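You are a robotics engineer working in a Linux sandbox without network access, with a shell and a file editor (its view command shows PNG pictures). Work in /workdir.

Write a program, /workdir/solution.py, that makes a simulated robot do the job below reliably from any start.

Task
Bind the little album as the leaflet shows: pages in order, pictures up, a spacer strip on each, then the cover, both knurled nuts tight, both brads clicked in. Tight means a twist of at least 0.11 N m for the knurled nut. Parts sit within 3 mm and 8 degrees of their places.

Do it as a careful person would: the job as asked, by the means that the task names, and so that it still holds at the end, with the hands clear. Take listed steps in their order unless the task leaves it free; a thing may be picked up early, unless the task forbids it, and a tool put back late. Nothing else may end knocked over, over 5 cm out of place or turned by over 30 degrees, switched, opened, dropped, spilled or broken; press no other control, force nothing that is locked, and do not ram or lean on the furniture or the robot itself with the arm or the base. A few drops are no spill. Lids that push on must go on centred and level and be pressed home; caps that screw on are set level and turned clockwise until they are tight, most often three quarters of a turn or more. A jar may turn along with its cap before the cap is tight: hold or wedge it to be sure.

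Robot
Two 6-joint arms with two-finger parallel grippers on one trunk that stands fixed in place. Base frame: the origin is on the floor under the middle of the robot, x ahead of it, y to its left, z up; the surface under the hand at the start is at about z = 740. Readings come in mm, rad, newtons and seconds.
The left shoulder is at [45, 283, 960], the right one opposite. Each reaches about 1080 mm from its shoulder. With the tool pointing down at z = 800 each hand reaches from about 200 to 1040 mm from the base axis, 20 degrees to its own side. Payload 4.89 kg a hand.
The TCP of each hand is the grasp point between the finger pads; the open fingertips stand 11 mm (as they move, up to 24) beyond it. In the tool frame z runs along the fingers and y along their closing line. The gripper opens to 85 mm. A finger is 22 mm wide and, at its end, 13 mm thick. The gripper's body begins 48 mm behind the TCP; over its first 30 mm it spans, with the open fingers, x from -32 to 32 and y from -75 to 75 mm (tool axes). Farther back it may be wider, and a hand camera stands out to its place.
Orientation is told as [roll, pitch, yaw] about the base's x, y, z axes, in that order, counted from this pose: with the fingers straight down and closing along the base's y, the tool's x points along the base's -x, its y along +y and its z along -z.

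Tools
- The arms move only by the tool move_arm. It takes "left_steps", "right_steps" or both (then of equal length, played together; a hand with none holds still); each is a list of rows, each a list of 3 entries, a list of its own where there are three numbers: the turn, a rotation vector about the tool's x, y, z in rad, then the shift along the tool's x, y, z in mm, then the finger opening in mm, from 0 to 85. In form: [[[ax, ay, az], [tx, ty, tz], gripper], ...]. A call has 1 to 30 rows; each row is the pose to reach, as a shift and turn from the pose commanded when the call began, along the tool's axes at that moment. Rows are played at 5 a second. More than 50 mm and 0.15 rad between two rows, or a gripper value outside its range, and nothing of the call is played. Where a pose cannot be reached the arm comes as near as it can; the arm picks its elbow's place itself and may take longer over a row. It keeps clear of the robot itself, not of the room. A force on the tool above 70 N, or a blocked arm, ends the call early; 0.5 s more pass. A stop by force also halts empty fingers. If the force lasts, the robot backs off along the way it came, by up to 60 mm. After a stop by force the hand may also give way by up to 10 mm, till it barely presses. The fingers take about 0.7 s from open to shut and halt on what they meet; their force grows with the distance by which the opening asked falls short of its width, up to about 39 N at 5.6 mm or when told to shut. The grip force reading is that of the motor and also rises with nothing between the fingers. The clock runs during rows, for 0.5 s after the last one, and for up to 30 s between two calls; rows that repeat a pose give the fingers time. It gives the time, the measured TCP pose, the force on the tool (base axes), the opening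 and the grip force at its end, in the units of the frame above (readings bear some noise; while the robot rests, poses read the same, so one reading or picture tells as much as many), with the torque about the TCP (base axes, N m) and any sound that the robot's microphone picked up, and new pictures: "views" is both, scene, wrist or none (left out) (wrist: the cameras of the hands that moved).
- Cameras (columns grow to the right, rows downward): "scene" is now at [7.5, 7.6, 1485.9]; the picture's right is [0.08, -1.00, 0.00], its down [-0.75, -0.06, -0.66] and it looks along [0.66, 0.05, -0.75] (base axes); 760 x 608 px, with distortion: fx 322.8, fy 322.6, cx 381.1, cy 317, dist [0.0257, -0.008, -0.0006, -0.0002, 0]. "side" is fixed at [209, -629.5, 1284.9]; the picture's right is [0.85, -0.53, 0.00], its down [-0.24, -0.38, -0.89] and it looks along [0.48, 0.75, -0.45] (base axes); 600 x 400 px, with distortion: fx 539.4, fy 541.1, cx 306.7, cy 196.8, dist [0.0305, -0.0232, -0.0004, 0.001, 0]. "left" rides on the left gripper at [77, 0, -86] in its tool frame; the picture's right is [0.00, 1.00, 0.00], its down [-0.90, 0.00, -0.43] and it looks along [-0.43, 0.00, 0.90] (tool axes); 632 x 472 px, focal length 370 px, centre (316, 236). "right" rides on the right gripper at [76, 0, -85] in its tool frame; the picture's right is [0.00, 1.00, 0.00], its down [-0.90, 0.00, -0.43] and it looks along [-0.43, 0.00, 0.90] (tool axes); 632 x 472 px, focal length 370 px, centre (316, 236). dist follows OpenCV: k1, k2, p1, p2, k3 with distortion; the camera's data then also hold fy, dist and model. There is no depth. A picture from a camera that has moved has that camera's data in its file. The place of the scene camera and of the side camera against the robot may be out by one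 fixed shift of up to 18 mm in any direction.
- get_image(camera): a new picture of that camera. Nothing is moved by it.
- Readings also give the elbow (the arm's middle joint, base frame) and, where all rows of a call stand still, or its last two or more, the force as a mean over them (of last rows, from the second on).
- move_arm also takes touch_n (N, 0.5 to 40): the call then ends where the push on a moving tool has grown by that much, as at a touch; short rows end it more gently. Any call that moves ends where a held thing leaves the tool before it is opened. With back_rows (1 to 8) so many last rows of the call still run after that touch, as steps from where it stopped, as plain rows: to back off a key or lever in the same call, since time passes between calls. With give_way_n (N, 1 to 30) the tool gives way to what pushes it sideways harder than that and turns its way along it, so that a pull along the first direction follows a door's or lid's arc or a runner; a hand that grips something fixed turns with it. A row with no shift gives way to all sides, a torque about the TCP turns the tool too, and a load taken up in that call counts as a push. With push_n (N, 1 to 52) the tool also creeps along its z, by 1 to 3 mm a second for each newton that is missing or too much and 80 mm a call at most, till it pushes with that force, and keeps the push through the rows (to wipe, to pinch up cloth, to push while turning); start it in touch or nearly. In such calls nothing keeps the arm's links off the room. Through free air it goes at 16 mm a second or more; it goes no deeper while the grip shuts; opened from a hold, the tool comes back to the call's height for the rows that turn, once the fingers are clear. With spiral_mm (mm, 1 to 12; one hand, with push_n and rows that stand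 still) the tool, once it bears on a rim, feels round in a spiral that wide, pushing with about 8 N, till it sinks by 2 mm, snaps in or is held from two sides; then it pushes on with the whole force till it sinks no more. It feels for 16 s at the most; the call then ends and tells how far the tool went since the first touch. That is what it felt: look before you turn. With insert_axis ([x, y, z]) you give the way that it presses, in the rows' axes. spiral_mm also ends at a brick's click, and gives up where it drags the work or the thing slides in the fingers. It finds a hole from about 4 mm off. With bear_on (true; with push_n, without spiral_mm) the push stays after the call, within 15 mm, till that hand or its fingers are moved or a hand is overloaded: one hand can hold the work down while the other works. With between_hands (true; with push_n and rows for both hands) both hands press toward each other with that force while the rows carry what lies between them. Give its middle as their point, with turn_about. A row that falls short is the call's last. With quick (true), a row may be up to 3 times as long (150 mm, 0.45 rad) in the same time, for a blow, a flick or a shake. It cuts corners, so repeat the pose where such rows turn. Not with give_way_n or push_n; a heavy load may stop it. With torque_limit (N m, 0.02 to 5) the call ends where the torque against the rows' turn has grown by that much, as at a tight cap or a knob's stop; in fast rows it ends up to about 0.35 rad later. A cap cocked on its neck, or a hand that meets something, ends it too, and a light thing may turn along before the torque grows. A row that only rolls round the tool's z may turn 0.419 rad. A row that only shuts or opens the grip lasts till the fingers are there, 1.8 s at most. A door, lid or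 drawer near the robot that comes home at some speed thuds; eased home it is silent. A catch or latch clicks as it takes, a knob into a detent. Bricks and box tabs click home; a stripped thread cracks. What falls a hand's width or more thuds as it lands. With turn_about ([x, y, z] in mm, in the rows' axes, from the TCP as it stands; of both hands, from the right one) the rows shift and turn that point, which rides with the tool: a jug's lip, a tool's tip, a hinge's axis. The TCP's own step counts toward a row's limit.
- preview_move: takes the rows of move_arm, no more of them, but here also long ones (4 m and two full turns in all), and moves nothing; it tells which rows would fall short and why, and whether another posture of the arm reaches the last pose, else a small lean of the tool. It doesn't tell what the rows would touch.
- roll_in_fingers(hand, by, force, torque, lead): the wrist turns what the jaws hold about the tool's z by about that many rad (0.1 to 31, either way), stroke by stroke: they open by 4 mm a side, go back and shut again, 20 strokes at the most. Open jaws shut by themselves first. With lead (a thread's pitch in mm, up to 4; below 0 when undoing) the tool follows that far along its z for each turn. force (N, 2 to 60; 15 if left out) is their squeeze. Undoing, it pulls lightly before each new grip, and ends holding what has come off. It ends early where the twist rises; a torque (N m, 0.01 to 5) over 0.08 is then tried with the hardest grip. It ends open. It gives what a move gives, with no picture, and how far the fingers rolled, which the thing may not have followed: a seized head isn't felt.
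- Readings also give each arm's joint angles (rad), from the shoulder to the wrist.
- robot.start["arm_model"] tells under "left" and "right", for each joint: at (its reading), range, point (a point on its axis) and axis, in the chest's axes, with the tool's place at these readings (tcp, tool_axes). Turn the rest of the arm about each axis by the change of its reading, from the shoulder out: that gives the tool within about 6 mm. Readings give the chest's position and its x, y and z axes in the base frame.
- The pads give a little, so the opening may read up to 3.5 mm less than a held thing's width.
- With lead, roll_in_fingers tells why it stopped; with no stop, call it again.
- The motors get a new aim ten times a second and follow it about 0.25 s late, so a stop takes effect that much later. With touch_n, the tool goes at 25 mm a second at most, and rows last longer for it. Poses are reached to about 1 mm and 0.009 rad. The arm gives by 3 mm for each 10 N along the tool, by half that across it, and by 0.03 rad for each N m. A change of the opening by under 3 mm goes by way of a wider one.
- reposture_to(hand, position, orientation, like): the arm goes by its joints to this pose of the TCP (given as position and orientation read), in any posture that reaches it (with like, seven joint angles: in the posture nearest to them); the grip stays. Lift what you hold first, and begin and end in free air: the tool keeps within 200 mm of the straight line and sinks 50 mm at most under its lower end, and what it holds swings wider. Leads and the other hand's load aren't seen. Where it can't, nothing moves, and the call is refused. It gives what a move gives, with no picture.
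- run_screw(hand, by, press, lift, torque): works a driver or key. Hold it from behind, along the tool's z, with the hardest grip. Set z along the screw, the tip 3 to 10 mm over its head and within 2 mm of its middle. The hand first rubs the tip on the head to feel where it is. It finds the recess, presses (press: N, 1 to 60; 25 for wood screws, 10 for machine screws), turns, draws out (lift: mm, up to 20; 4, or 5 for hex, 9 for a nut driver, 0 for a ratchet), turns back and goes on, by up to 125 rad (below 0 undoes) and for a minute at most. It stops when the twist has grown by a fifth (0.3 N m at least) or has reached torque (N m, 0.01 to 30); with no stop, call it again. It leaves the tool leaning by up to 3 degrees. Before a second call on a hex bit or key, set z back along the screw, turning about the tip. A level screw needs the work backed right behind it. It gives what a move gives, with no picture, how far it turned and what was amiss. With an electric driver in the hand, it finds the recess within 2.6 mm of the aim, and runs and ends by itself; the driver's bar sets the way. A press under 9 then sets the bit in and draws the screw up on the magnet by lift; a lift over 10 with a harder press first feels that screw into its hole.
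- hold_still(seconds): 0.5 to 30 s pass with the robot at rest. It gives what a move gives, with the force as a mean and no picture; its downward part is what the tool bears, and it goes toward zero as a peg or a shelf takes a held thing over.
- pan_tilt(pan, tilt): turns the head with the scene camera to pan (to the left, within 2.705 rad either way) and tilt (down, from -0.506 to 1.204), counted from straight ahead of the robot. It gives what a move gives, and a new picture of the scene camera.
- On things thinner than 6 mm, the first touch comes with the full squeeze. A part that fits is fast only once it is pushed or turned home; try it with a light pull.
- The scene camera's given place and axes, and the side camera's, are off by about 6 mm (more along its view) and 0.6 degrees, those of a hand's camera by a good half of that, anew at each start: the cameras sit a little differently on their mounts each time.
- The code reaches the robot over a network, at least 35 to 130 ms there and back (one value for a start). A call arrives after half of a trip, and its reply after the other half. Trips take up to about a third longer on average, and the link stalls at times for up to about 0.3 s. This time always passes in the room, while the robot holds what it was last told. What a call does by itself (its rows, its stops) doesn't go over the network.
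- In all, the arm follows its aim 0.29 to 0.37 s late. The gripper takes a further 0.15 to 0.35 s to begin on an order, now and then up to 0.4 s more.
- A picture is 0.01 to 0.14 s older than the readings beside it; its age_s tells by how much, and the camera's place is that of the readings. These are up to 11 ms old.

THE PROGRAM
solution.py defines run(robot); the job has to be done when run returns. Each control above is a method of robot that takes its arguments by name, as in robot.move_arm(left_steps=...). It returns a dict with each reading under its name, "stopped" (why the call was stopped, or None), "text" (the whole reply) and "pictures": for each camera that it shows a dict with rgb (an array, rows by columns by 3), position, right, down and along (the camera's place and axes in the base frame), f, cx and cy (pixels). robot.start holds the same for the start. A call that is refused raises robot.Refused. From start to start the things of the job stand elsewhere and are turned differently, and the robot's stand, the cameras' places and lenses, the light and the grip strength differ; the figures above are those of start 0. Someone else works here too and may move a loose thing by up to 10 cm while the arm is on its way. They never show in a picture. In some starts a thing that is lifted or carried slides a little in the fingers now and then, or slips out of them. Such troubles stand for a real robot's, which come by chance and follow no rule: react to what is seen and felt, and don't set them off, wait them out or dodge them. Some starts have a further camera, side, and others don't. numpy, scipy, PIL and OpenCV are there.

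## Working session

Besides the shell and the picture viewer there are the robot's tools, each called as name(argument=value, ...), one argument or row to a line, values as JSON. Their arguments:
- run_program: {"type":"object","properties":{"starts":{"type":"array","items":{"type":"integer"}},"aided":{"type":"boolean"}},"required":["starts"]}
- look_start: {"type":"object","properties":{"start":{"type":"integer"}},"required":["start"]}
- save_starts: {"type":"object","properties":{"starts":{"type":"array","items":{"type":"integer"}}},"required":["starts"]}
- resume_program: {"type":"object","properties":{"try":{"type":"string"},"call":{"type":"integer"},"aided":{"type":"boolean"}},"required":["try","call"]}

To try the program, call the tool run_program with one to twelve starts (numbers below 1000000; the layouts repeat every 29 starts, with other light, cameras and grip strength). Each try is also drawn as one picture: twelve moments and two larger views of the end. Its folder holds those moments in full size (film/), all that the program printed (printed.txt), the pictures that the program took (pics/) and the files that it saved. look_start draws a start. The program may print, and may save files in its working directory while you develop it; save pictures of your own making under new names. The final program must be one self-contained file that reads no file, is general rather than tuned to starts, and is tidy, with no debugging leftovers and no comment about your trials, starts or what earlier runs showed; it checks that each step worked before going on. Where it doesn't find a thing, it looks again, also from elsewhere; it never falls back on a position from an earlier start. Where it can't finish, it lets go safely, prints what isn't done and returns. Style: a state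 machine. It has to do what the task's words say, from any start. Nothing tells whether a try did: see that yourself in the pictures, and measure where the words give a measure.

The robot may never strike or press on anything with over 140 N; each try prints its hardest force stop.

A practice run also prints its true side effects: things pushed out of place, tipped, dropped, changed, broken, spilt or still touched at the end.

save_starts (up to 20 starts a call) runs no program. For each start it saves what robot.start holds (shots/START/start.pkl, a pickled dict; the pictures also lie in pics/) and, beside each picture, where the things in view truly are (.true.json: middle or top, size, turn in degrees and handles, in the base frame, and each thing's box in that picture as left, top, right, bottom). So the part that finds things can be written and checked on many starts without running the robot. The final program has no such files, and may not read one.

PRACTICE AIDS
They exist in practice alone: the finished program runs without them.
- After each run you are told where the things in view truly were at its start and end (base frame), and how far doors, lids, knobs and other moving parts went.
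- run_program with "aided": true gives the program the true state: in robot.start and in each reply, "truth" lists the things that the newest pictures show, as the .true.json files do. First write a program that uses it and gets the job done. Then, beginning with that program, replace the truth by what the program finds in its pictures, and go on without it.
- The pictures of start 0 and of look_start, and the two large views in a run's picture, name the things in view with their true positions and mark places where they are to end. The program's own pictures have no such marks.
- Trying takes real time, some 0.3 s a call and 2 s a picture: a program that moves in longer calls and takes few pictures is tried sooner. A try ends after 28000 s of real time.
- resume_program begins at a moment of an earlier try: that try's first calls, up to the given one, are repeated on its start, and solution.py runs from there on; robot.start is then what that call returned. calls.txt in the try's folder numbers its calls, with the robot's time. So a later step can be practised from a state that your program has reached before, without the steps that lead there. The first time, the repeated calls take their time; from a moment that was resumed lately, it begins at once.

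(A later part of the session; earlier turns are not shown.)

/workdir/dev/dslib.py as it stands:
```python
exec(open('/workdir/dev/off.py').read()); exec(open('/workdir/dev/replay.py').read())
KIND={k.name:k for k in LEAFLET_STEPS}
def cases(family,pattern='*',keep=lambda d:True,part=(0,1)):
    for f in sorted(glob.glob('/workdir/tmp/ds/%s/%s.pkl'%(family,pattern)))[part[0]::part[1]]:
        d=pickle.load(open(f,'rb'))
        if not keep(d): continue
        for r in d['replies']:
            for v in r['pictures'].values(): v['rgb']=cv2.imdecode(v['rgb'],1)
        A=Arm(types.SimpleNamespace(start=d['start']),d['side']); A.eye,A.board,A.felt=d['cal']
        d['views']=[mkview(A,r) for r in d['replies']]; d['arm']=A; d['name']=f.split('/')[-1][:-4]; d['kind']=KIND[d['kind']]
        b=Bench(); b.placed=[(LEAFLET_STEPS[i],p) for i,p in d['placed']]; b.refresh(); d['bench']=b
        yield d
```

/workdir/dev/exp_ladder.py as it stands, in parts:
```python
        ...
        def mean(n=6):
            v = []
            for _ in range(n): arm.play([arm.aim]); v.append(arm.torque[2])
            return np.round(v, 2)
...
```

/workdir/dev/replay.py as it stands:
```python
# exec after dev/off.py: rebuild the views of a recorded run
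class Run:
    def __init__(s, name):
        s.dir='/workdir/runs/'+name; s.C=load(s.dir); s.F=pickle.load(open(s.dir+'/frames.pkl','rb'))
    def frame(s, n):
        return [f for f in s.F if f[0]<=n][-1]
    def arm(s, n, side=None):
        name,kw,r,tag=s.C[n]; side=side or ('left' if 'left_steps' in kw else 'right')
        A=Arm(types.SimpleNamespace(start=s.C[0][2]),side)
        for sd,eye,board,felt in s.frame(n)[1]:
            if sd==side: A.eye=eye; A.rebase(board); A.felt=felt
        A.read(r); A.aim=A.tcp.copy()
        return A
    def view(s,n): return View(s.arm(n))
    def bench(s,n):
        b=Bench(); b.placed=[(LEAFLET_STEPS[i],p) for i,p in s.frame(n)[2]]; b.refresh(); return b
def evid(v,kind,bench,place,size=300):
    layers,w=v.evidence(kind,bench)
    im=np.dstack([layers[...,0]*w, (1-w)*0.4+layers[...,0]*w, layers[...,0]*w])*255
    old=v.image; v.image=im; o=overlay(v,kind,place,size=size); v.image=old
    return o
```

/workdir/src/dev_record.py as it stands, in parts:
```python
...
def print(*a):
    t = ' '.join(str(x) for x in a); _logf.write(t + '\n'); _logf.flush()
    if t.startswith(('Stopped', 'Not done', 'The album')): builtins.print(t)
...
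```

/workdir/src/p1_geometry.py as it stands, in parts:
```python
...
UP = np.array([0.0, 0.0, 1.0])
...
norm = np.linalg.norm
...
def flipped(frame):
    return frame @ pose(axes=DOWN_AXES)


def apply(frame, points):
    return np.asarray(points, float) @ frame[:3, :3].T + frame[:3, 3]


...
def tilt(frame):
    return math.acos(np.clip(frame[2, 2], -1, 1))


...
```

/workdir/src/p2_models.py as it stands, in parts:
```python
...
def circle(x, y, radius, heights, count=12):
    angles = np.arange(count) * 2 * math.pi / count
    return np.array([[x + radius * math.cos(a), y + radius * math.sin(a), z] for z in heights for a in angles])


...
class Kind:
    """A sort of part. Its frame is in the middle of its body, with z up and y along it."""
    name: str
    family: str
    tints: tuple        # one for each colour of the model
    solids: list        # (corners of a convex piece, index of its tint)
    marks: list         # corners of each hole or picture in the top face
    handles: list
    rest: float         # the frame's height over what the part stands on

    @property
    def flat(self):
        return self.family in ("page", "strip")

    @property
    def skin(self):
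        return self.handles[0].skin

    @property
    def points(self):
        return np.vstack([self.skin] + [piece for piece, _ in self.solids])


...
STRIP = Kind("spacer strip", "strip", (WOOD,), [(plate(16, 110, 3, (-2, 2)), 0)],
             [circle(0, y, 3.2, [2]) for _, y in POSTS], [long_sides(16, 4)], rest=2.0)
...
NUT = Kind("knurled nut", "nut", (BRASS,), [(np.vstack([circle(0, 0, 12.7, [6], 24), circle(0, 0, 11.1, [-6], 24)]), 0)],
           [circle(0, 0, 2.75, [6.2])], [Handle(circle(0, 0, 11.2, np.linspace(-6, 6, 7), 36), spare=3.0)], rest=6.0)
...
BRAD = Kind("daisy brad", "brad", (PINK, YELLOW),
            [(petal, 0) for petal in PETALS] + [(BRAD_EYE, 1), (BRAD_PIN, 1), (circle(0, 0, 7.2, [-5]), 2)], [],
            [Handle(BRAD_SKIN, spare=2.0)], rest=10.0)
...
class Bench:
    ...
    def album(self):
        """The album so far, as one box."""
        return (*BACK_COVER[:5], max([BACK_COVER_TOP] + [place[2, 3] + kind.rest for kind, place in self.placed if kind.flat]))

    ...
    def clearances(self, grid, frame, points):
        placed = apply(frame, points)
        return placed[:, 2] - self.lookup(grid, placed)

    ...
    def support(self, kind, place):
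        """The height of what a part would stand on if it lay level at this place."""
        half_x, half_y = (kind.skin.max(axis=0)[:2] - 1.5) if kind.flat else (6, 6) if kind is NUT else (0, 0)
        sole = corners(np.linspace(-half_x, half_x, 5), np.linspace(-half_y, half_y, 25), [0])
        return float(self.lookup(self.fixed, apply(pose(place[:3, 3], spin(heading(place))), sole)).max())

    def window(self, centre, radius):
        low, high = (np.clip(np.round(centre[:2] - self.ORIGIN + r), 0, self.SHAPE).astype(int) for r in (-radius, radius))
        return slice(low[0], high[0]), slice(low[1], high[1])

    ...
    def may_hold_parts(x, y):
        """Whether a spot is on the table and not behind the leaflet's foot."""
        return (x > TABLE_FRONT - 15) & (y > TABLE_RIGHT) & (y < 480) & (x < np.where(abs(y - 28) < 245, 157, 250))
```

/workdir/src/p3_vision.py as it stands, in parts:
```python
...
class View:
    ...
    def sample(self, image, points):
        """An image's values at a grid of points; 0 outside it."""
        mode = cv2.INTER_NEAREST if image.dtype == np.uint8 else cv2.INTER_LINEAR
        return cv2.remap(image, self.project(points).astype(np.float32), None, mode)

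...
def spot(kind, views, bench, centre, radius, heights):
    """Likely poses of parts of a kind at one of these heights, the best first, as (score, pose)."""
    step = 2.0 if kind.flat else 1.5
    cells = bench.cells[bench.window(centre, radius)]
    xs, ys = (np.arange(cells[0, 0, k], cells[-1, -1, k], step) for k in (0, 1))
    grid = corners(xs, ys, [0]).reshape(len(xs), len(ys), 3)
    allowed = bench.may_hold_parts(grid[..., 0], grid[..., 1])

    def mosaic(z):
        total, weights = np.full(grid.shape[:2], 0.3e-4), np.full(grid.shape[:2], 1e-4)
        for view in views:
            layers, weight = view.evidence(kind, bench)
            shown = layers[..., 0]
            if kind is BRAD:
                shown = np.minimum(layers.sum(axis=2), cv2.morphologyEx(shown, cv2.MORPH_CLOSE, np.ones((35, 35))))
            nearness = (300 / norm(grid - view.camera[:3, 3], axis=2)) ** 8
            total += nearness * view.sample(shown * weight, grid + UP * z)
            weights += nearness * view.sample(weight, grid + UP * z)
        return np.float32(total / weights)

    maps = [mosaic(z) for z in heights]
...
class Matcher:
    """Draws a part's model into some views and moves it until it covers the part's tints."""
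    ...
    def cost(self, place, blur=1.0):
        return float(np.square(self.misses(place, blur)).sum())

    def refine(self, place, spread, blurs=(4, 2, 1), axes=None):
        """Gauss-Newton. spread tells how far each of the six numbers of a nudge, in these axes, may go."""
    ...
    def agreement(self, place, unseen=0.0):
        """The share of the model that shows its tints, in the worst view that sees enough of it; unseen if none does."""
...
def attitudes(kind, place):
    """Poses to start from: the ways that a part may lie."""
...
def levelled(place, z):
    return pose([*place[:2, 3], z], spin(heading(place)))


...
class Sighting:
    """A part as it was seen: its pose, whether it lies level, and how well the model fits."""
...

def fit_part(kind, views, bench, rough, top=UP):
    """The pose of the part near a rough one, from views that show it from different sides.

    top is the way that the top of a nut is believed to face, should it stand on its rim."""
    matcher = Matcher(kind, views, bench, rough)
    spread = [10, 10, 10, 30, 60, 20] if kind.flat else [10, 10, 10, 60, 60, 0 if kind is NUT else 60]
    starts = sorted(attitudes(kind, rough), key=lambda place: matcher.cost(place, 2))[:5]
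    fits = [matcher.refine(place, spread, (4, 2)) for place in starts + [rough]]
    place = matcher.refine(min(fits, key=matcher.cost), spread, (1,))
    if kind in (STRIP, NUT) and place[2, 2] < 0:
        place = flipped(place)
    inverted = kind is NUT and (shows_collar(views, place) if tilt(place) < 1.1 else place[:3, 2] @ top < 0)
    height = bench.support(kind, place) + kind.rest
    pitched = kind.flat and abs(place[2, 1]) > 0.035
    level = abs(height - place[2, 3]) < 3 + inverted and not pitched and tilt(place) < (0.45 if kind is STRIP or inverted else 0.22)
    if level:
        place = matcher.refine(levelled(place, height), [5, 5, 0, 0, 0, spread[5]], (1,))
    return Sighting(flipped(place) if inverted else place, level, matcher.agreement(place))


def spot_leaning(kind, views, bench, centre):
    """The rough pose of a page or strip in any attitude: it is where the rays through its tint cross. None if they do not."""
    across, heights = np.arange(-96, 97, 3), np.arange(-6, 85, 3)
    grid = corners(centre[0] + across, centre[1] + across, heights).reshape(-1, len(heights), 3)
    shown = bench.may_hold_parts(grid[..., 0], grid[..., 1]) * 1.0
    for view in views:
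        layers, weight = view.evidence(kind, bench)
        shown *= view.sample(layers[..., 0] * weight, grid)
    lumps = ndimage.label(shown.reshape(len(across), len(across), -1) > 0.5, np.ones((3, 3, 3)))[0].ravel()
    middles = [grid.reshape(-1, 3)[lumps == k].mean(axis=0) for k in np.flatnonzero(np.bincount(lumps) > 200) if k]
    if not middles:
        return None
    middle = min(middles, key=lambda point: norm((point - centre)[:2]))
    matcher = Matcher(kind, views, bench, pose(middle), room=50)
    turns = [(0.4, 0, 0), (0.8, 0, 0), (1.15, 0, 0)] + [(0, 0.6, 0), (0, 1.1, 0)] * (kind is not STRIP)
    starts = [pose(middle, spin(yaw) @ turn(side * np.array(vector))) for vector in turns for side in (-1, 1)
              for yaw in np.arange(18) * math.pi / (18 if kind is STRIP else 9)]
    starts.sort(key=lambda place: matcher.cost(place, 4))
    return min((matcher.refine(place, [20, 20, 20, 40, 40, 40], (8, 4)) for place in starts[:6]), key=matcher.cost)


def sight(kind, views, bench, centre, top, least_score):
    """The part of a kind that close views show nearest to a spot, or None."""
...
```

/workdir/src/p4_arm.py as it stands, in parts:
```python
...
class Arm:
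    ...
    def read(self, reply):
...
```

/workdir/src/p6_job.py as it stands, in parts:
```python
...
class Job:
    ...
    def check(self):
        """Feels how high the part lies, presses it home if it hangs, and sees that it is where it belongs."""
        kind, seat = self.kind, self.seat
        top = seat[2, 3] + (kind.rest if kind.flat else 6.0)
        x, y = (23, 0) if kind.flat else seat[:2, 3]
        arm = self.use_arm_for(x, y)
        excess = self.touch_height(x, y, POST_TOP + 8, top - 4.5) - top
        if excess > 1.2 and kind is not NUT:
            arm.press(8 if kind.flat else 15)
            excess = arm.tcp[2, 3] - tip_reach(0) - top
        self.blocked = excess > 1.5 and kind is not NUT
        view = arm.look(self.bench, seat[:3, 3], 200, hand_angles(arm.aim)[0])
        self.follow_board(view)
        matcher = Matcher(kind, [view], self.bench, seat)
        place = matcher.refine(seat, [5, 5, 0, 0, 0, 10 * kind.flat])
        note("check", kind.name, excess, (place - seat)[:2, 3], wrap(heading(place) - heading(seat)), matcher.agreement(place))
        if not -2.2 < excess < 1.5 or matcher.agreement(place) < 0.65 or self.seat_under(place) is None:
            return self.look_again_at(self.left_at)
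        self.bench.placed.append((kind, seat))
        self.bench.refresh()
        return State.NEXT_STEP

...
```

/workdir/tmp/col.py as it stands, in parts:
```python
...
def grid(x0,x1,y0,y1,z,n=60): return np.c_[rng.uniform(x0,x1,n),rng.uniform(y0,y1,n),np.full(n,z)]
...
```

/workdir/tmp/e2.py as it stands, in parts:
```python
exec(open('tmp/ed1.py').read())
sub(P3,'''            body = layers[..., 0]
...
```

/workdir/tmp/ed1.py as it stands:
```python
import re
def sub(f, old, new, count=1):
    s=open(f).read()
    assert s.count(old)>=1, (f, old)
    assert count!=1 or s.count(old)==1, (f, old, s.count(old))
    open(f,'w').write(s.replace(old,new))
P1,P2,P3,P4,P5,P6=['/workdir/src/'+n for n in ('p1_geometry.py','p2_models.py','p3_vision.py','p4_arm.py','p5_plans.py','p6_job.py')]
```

```bash
cd /workdir && python - <<'E'
exec(open('tmp/ed1.py').read())
s=open(P3).read()
a=s.index("def fit_part("); b=s.index("def spot_leaning(")
s=s[:a]+'''def shows_pin(views, place):
    """Whether a brad's upper face bears the pin, which is darker than its surroundings, while the eye is brighter."""
    middle = apply(place, [circle(0, 0, radius, [6.0], 24) for radius in (0.6, 1.2, 1.8)])
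    around = apply(place, [circle(0, 0, radius, [5.0], 24) for radius in (4.8, 5.5, 6.2)])
    return np.mean([np.percentile(view.sample(view.image[..., 1], middle), 30)
                    / (np.median(view.sample(view.image[..., 1], around)) + 1) for view in views]) < 1


def faces_mixed_up(kind, views, place, top):
    """Whether a fitted pose has a part's underside where its top is."""
    face_down = place[2, 2] < 0
    if kind.flat:
        return kind is STRIP and face_down
    if abs(place[2, 2]) < 0.45:
        return kind is NUT and place[:3, 2] @ top < 0
    return face_down != (shows_collar if kind is NUT else shows_pin)(views, flipped(place) if face_down else place)


def fit_part(kind, views, bench, rough, top=UP):
    """The pose of the part near a rough one, from views that show it from different sides.

    top is the way that the top of a nut is believed to face, should it stand on its rim."""
    matcher = Matcher(kind, views, bench, rough)
    spread = [10, 10, 10, 30, 60, 20] if kind.flat else [10, 10, 10, 60, 60, 0 if kind is NUT else 60]
    starts = sorted(attitudes(kind, rough), key=lambda place: matcher.cost(place, 2))[:5]
    fits = [matcher.refine(place, spread, (4, 2)) for place in starts + [rough]]
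    place = matcher.refine(min(fits, key=matcher.cost), spread, (1,))
    if faces_mixed_up(kind, views, place, top):
        place = matcher.refine(flipped(place), spread, (2, 1)) if kind is BRAD else flipped(place)
    inverted = place[2, 2] < 0
    upright = flipped(place) if inverted else place
    height = bench.support(kind, place) + (kind.top if inverted else kind.rest)
    pitched = kind.flat and abs(place[2, 1]) > 0.035
    level = abs(height - place[2, 3]) < 3 + inverted and not pitched and tilt(upright) < (0.45 if kind is STRIP or inverted else 0.22)
    if level:
        place = levelled(upright, height)
        place = matcher.refine(flipped(place) if inverted else place, [5, 5, 0, 0, 0, spread[5]], (1,))
    return Sighting(place, level, matcher.agreement(place) * bench.has_room_for(kind, place))


'''+s[b:]
open(P3,'w').write(s)
sub(P2,'''    @property
    def skin(self):''','''    @property
    def top(self):
        return max(piece[:, 2].max() for piece, _ in self.solids)

    @property
    def skin(self):''')
sub(P2,'''    def window(self, centre, radius):''','''    def has_room_for(self, kind, place):
        """Whether a part can be in this pose without being sunk in something."""
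        return np.percentile(self.clearances(self.fixed, place, kind.skin), 35) > -7

    def window(self, centre, radius):''')
sub(P3,'''        return np.float32(total / weights)
''','''        return np.float32(total / weights) * ((z > album[5] - 5) | (abs(grid[..., :2]) > np.divide(album[2:4], 2)).any(axis=2))
''')
sub(P3,'''    allowed = bench.may_hold_parts(grid[..., 0], grid[..., 1])
''','''    allowed, album = bench.may_hold_parts(grid[..., 0], grid[..., 1]), bench.album()
''')
sub(P6,"top = seat[2, 3] + (kind.rest if kind.flat else 6.0)","top = seat[2, 3] + kind.top")
E
cat > tmp/t33.py <<'E'
# sight() on recorded cases: python tmp/t33.py family part parts [pattern] [all]
exec(open('dev/dslib.py').read())
pat=sys.argv[4] if len(sys.argv)>4 else '*'; ALL=len(sys.argv)>5
for d in cases(sys.argv[1],pat,part=(int(sys.argv[2]),int(sys.argv[3]))):
    t0=time.time(); k=d['kind']
    s=sight(k,d['views'],d['bench'],d['centre'],UP,0.55)
    off=norm((d['true']-d['centre'])[:2]) if d['true'] is not None else 999
    if s is None:
        if off<110: print(d['name'],k.name,'NONE true',d['true'],d['tilt'],'off %.0f'%off,flush=True)
        continue
    err=apply(s.place,[0,0,-2*(k is BRAD)])-(d['true'] if d['true'] is not None else 0); tl=math.degrees(tilt(s.place))
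    dt=abs(tl-(d['tilt'] or 0)); 
    if k is STRIP: dt=min(dt,abs(180-tl-(d['tilt'] or 0)))
    ok=s.agreement>(0.7 if s.level else 0.62)
    if ALL or not ok and off<110 or ok and (norm(err[:2])>1.8 or abs(err[2])>3 or dt>12):
        print(d['name'],k.name,'ok' if ok else 'REJ','true',d['true'],d['tilt'],'off %.0f'%off,'seen tilt %.0f'%tl,int(s.level),'err',err,'agr %.2f'%s.agreement,'%.1fs'%(time.time()-t0),flush=True)
E
cat > dev/par.sh <<'E'
export OMP_NUM_THREADS=1 OPENBLAS_NUM_THREADS=1; s=$1; f=$2; shift 2
python $s $f 0 2 "$@" > tmp/o0 2>&1 & python $s $f 1 2 "$@" > tmp/o1 2>&1; wait; sort tmp/o0 tmp/o1
E
time sh dev/par.sh tmp/t33.py brad '*' all | cut -c1-170
```

```text
018_start32_0360 daisy brad ok true [-212.97 -234.03   -1.9 ] 34 off 1 seen tilt 37 0 err [0.92 0.21 1.05] agr 0.95 3.1s
018_start32_0375 daisy brad ok true [-76.84 -28.11   8.1 ] 0 off 3 seen tilt 0 1 err [-0.04 -0.58 -0.1 ] agr 0.97 3.4s
018_start40_0398 daisy brad ok true [-86.64 -84.94   8.  ] 0 off 2 seen tilt 0 1 err [ 0.44  0.25 -0.  ] agr 0.97 4.3s
018_start40_0414 daisy brad ok true [-165.59  -63.73    8.  ] 0 off 1 seen tilt 0 1 err [ 0.38  0.44 -0.  ] agr 0.96 3.0s
018_start77_0372 daisy brad ok true [-72.87 -43.89   7.9 ] 0 off 2 seen tilt 0 1 err [-0.07  0.01  0.1 ] agr 0.98 3.5s
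018_start77_0387 daisy brad ok true [  88.17 -208.85    7.9 ] 37 off 2 seen tilt 37 0 err [-0.03  0.54  1.02] agr 0.98 3.1s
019_start33_0026 daisy brad ok true [-176.18 -335.2     8.  ] 0 off 1 seen tilt 0 1 err [ 0.15 -0.06  0.  ] agr 0.90 3.4s
019_start33_0028 daisy brad ok true [ 126.97 -260.68    8.  ] 0 off 1 seen tilt 2 0 err [-0.15  0.22  0.71] agr 0.92 2.7s
020_start33_0451 daisy brad ok true [-179.69 -333.22    7.8 ] 0 off 1 seen tilt 0 1 err [-0.13 -0.12  0.2 ] agr 0.93 3.8s
020_start33_0469 daisy brad ok true [ 124.34 -262.31    7.8 ] 0 off 3 seen tilt 0 1 err [-0.25  0.25  0.2 ] agr 0.94 2.7s
020_start41_0385 daisy brad ok true [-154.44 -320.94    8.1 ] 0 off 1 seen tilt 0 1 err [ 0.23  0.2  -0.1 ] agr 0.96 3.5s
020_start41_0401 daisy brad ok true [-115.57 -290.77    7.1 ] 32 off 2 seen tilt 34 0 err [-0.24 -0.51  0.31] agr 0.97 3.3s
020_start44_0415 daisy brad ok true [  67.36 -237.73    7.8 ] 0 off 1 seen tilt 0 1 err [-0.04 -0.15  0.2 ] agr 0.96 3.7s
020_start44_0433 daisy brad ok true [  16.98 -108.49   16.8 ] 0 off 1 seen tilt 0 1 err [-0.58  0.03  0.2 ] agr 0.94 4.0s
020_start51_0430 daisy brad ok true [-214.79    0.8    -2.2 ] 32 off 2 seen tilt 35 0 err [1.03 0.02 1.05] agr 0.91 3.2s
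020_start51_0449 daisy brad ok true [  93.11 -282.72    7.8 ] 0 off 1 seen tilt 0 1 err [-0.07 -0.37  0.2 ] agr 0.94 3.1s
020_start51_0463 daisy brad ok true [ -58.67 -148.6     7.8 ] 0 off 1 seen tilt 0 1 err [-0.34 -0.31  0.2 ] agr 0.94 3.1s
021_start31_0583 daisy brad ok true [  47.38 -229.37    7.9 ] 0 off 3 seen tilt 0 1 err [-0.1   0.02  0.1 ] agr 0.93 3.2s
021_start31_0595 daisy brad ok true [  15.16 -150.05    6.9 ] 32 off 2 seen tilt 32 0 err [-0.27  0.12  1.05] agr 0.95 3.6s
021_start31_0612 daisy brad ok true [  88.25 -241.78    7.9 ] 0 off 2 seen tilt 0 1 err [-0.15  0.1   0.1 ] agr 0.95 2.7s
021_start31_0626 daisy brad ok true [ 1.59 -6.9  53.9 ] 32 off 1 seen tilt 33 0 err [ 0.15 -0.67  0.97] agr 0.92 3.1s
021_start42_0445 daisy brad ok true [-128.48   13.34    6.9 ] 32 off 3 seen tilt 34 0 err [-0.07  0.59  0.97] agr 0.95 3.2s
021_start42_0462 daisy brad ok true [116.68  -1.16   7.9 ] 0 off 1 seen tilt 0 1 err [0.07 0.4  0.1 ] agr 0.95 3.2s
021_start42_0478 daisy brad ok true [97.64  2.65  8.9 ] 90 off 1 seen tilt 90 0 err [-2.89  0.24 -0.14] agr 0.94 3.1s
021_start42_0491 daisy brad ok true [79.42 24.46  6.9 ] 32 off 6 seen tilt 32 0 err [-0.23  0.06  0.18] agr 0.98 3.1s
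025_start34_0398 daisy brad ok true [ 47.21 -89.74   7.8 ] 0 off 2 seen tilt 0 1 err [0.21 0.05 0.2 ] agr 0.97 5.4s
025_start34_0415 daisy brad ok true [ 58.11 -50.71   7.8 ] 0 off 3 seen tilt 0 1 err [ 0.39 -0.02  0.2 ] agr 0.93 3.8s
025_start46_0417 daisy brad ok true [-152.77  -10.58    7.7 ] 0 off 2 seen tilt 0 1 err [-0.12 -0.15  0.3 ] agr 0.95 3.7s
025_start46_0437 daisy brad ok true [-195.29  -88.3     7.7 ] 0 off 1 seen tilt 0 1 err [ 0.27 -0.14  0.3 ] agr 0.94 3.3s
025_start49_0399 daisy brad ok true [ -58.05 -110.46    7.9 ] 0 off 1 seen tilt 0 1 err [ 0.42 -0.33  0.1 ] agr 0.96 4.2s
025_start49_0419 daisy brad ok true [ 99.23 -71.56   7.9 ] 0 off 1 seen tilt 0 1 err [ 0.37 -0.36  0.1 ] agr 0.95 2.8s
025_start54_0406 daisy brad ok true [ 97.81 -61.86   7.8 ] 0 off 1 seen tilt 0 1 err [-0.33  0.32  0.2 ] agr 0.96 3.3s
025_start54_0425 daisy brad ok true [-185.34  -82.82    7.8 ] 0 off 2 seen tilt 0 1 err [-0.27  0.36  0.2 ] agr 0.95 2.8s
025_start57_0368 daisy brad ok true [-71.01  -3.29   7.8 ] 0 off 3 seen tilt 0 1 err [-0.27 -0.11  0.2 ] agr 0.97 3.4s
025_start57_0384 daisy brad ok true [ 37.82 -87.17   7.8 ] 0 off 2 seen tilt 0 1 err [-0.62 -0.11  0.2 ] agr 0.97 3.2s
025_start82_0462 daisy brad ok true [-152.37  -47.89    6.9 ] 32 off 1 seen tilt 32 0 err [-0.55  0.2   0.78] agr 0.98 3.0s
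025_start82_0479 daisy brad ok true [  69.64 -376.24   -1.1 ] 0 off 1 seen tilt 0 1 err [0.07 0.37 0.1 ] agr 0.90 2.9s
025_start84_0395 daisy brad ok true [ 115.34 -144.28    7.9 ] 0 off 2 seen tilt 0 1 err [-0.2  -0.14  0.1 ] agr 0.97 3.7s
025_start84_0407 daisy brad ok true [ -20.68 -149.71    7.9 ] 0 off 1 seen tilt 0 1 err [0.56 0.06 0.1 ] agr 0.90 3.3s
025_start84_0425 daisy brad ok true [ -27.11 -249.68    7.9 ] 0 off 1 seen tilt 0 1 err [ 0.07 -0.02  0.1 ] agr 0.97 3.1s
025_start84_0435 daisy brad ok true [ -59.68 -149.54    7.9 ] 0 off 1 seen tilt 0 1 err [-0.05  0.16  0.1 ] agr 0.88 3.2s
025_start85_0454 daisy brad ok true [-62.92 -50.29   8.  ] 0 off 1 seen tilt 0 1 err [-0.25 -0.23 -0.  ] agr 0.97 2.9s
025_start85_0471 daisy brad ok true [ 132.94 -279.56   -1.  ] 32 off 3 seen tilt 35 0 err [-0.36 -0.36 -0.2 ] agr 0.95 2.7s
025_start85_0485 daisy brad ok true [ -46.54 -152.23    7.  ] 32 off 3 seen tilt 31 0 err [-0.15 -0.12  0.73] agr 0.97 3.2s
026_start60_0523 daisy brad ok true [  52.57 -228.54    7.9 ] 0 off 2 seen tilt 0 1 err [-0.5   0.19  0.1 ] agr 0.95 2.7s
026_start60_0543 daisy brad ok true [  93.73 -239.96    7.9 ] 0 off 2 seen tilt 0 1 err [-0.8   0.28  0.1 ] agr 0.92 3.1s
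026_start61_0389 daisy brad ok true [-210.25 -236.34   -2.1 ] 34 off 0 seen tilt 37 0 err [-0.34  0.39  1.13] agr 0.93 2.8s
026_start61_0399 daisy brad ok true [-81.56 -26.53   6.9 ] 32 off 69 seen tilt 31 0 err [-0.45 -0.04  0.81] agr 0.97 3.6s
026_start61_0401 daisy brad ok true [-81.56 -26.53   6.9 ] 32 off 2 seen tilt 33 0 err [-0.63 -0.35  0.68] agr 0.97 2.8s
026_start61_0419 daisy brad ok true [-108.19  -50.46    7.9 ] 180 off 283 seen tilt 14 0 err [266.08 -98.26   5.72] agr 0.77 3.0s
026_start61_0421 daisy brad ok true [-108.19  -50.46    7.9 ] 180 off 264 seen tilt 27 0 err [267.63  -5.1    8.62] agr 0.67 2.6s
026_start61_0432 daisy brad ok true [-108.19  -50.46    7.9 ] 180 off 276 seen tilt 13 0 err [265.73 -99.1    6.99] agr 0.76 1.9s
026_start61_0434 daisy brad ok true [-108.19  -50.46    7.9 ] 180 off 263 seen tilt 18 0 err [268.25  -5.7    6.31] agr 0.81 2.5s
026_start61_0436 daisy brad ok true [-108.19  -50.46    7.9 ] 180 off 2 seen tilt 180 1 err [0.35 0.11 0.1 ] agr 0.95 3.4s
026_start61_0446 daisy brad ok true [-74.02 -72.18   6.9 ] 32 off 68 seen tilt 33 0 err [-0.76 -0.16  0.88] agr 0.98 3.5s
026_start61_0448 daisy brad ok true [-74.02 -72.18   6.9 ] 32 off 2 seen tilt 35 0 err [-0.42 -0.54  0.56] agr 0.93 3.2s
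026_start64_0542 daisy brad ok true [-110.6   49.2    7. ] 32 off 1 seen tilt 31 0 err [0.1  0.34 0.4 ] agr 0.98 2.9s
026_start64_0560 daisy brad ok true [-221.78 -150.82   -1.  ] 0 off 1 seen tilt 0 1 err [-0.18 -0.15  0.  ] agr 0.88 2.9s
026_start71_0539 daisy brad ok true [-120.03  -42.07    8.  ] 0 off 1 seen tilt 0 1 err [0.25 0.58 0.  ] agr 0.95 3.0s
026_start71_0558 daisy brad ok true [116.9  -1.4   8. ] 0 off 2 seen tilt 0 1 err [ 0.06 -0.36 -0.  ] agr 0.95 3.1s
026_start72_0538 daisy brad ok true [-149.41  -31.58    7.8 ] 0 off 1 seen tilt 0 1 err [-0.31  0.38  0.2 ] agr 0.97 3.0s
026_start72_0556 daisy brad ok true [ -24.29 -282.03    7.8 ] 0 off 2 seen tilt 0 1 err [-0.14  0.19  0.2 ] agr 0.98 3.0s
026_start72_0569 daisy brad ok true [-13.67  28.02  52.8 ] 30 off 13 seen tilt 28 0 err [0.21 0.61 1.09] agr 0.98 3.6s
026_start78_0514 daisy brad ok true [ -58.19 -116.46    6.9 ] 32 off 1 seen tilt 33 0 err [-0.36  0.57  0.71] agr 0.97 3.1s
026_start78_0524 daisy brad REJ true [ -69.27 -101.53    7.9 ] 180 off 60 seen tilt 31 0 err [-1.64 -0.54 -1.85] agr 0.58 3.6s
026_start78_0526 daisy brad ok true [100.56 -70.58   7.9 ] 0 off 2 seen tilt 0 1 err [ 0.32 -0.25  0.1 ] agr 0.95 2.8s
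026_start78_0529 daisy brad ok true [ 61.3 -24.8   6.9] 32 off 61 seen tilt 31 0 err [-0.21  0.49  0.63] agr 0.97 3.5s
026_start78_0532 daisy brad ok true [ 61.3 -24.8   6.9] 32 off 0 seen tilt 32 0 err [-0.39 -0.33  1.12] agr 0.96 3.1s
026_start78_0549 daisy brad ok true [ 83.28 -20.68   6.9 ] 32 off 4 seen tilt 34 0 err [-0.53 -0.22  0.91] agr 0.99 3.6s
026_start78_0574 daisy brad ok true [ -69.27 -101.53    7.9 ] 180 off 2 seen tilt 180 1 err [-0.1 -0.7  0.1] agr 0.93 3.4s
026_start78_0586 daisy brad ok true [-93.59 -44.66   8.9 ] 90 off 8 seen tilt 90 0 err [ 0.15 -0.63  0.83] agr 0.87 2.6s
026_start78_0600 daisy brad ok true [-91.64 -34.65   7.9 ] 180 off 4 seen tilt 180 1 err [ 0.01 -0.26  0.1 ] agr 0.93 3.1s
026_start78_0612 daisy brad ok true [-94.64 -34.67   8.9 ] 90 off 8 seen tilt 83 0 err [-0.94  0.13  1.94] agr 0.86 2.8s
026_start78_0625 daisy brad ok true [-87.67 -30.63   6.9 ] 32 off 3 seen tilt 31 0 err [-0.02 -0.72 -0.07] agr 0.98 3.0s
026_start78_0637 daisy brad ok true [-14.03  35.78  53.9 ] 32 off 4 seen tilt 31 0 err [-0.33  0.44  0.12] agr 0.97 4.2s
026_start86_0452 daisy brad ok true [-71.1   -1.22   8.1 ] 0 off 1 seen tilt 0 1 err [ 0.06  0.24 -0.1 ] agr 0.96 3.2s
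026_start86_0469 daisy brad ok true [ 32.   -90.09   7.1 ] 32 off 3 seen tilt 35 0 err [0.37 0.61 0.98] agr 0.93 3.5s
026_start86_0480 daisy brad ok true [ 21.99 -79.11   9.1 ] 90 off 41 seen tilt 88 0 err [-0.44  0.37  0.72] agr 0.94 3.5s
026_start86_0482 daisy brad ok true [ 21.99 -79.11   9.1 ] 90 off 1 seen tilt 87 0 err [-0.33  0.24  1.13] agr 0.91 2.9s
026_start86_0495 daisy brad ok true [ 85.95 -48.03   9.1 ] 90 off 13 seen tilt 87 0 err [0.54 0.62 0.49] agr 0.93 3.5s
026_start86_0505 daisy brad ok true [ 81.95 -47.04   8.1 ] 180 off 6 seen tilt 151 0 err [-0.44 -0.23  2.13] agr 0.96 3.4s
026_start86_0515 daisy brad ok true [ 81.95 -47.04   8.1 ] 180 off 1 seen tilt 180 1 err [ 0.55  0.16 -0.1 ] agr 0.96 3.3s
026_start86_0525 daisy brad ok true [ 81.95 -47.04   8.1 ] 180 off 3 seen tilt 180 1 err [ 0.61  0.63 -0.1 ] agr 0.93 3.3s
026_start86_0530 daisy brad ok true [ 81.95 -47.04   8.1 ] 180 off 1 seen tilt 180 1 err [ 0.56  0.7  -0.1 ] agr 0.94 3.7s
026_start86_0532 daisy brad REJ true [ 81.95 -47.04   8.1 ] 180 off 61 seen tilt 180 1 err [ 0.76  0.37 -0.1 ] agr 0.52 2.4s
026_start86_0542 daisy brad ok true [ 81.95 -47.04   8.1 ] 180 off 1 seen tilt 180 1 err [ 0.71  0.67 -0.1 ] agr 0.94 3.3s
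026_start86_0556 daisy brad ok true [-90.08 -19.24   8.1 ] 180 off 0 seen tilt 152 0 err [ 0.02 -1.04  1.67] agr 0.94 3.2s
026_start86_0576 daisy brad ok true [-90.08 -21.24   8.1 ] 180 off 1 seen tilt 180 1 err [ 0.77 -0.62 -0.1 ] agr 0.95 3.5s
real	2m33.085s
user	4m31.733s
sys	0m1.380s
```

```bash
cd /workdir; ls; wc -l src/*.py; cat dev/build.sh; ls runs | tail -30; free -m
```

```text
__pycache__
dev
pics
runs
shots
solution.py
src
start0
tmp
   87 src/dev_record.py
   98 src/p1_geometry.py
  294 src/p2_models.py
  448 src/p3_vision.py
  186 src/p4_arm.py
  233 src/p5_plans.py
  479 src/p6_job.py
 1825 total
cd /workdir; cat src/p[1-9]*.py src/dev_record.py > solution.py
[ -n "$1" ] && sed -i "s/^DROP = {}/DROP = $1/" solution.py
[ -n "$2" ] && sed -i "s/^TEST = None/TEST = $2/" solution.py
python -c "import solution" && rm -f log.txt; wc -l solution.py
021_start31
021_start35
021_start36
021_start39
021_start42
021_start43
022_start42
023_start35
023_start39
023_start42
024_start29
024_start30
024_start36
024_start37
025_start34
025_start46
025_start49
025_start54
025_start57
025_start82
025_start84
025_start85
026_start60
026_start61
026_start64
026_start68
026_start71
026_start72
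026_start78
026_start86
               total        used        free      shared  buff/cache   available
Mem:            3987         347        3279          13         590        3639
Swap:              0           0           0
```

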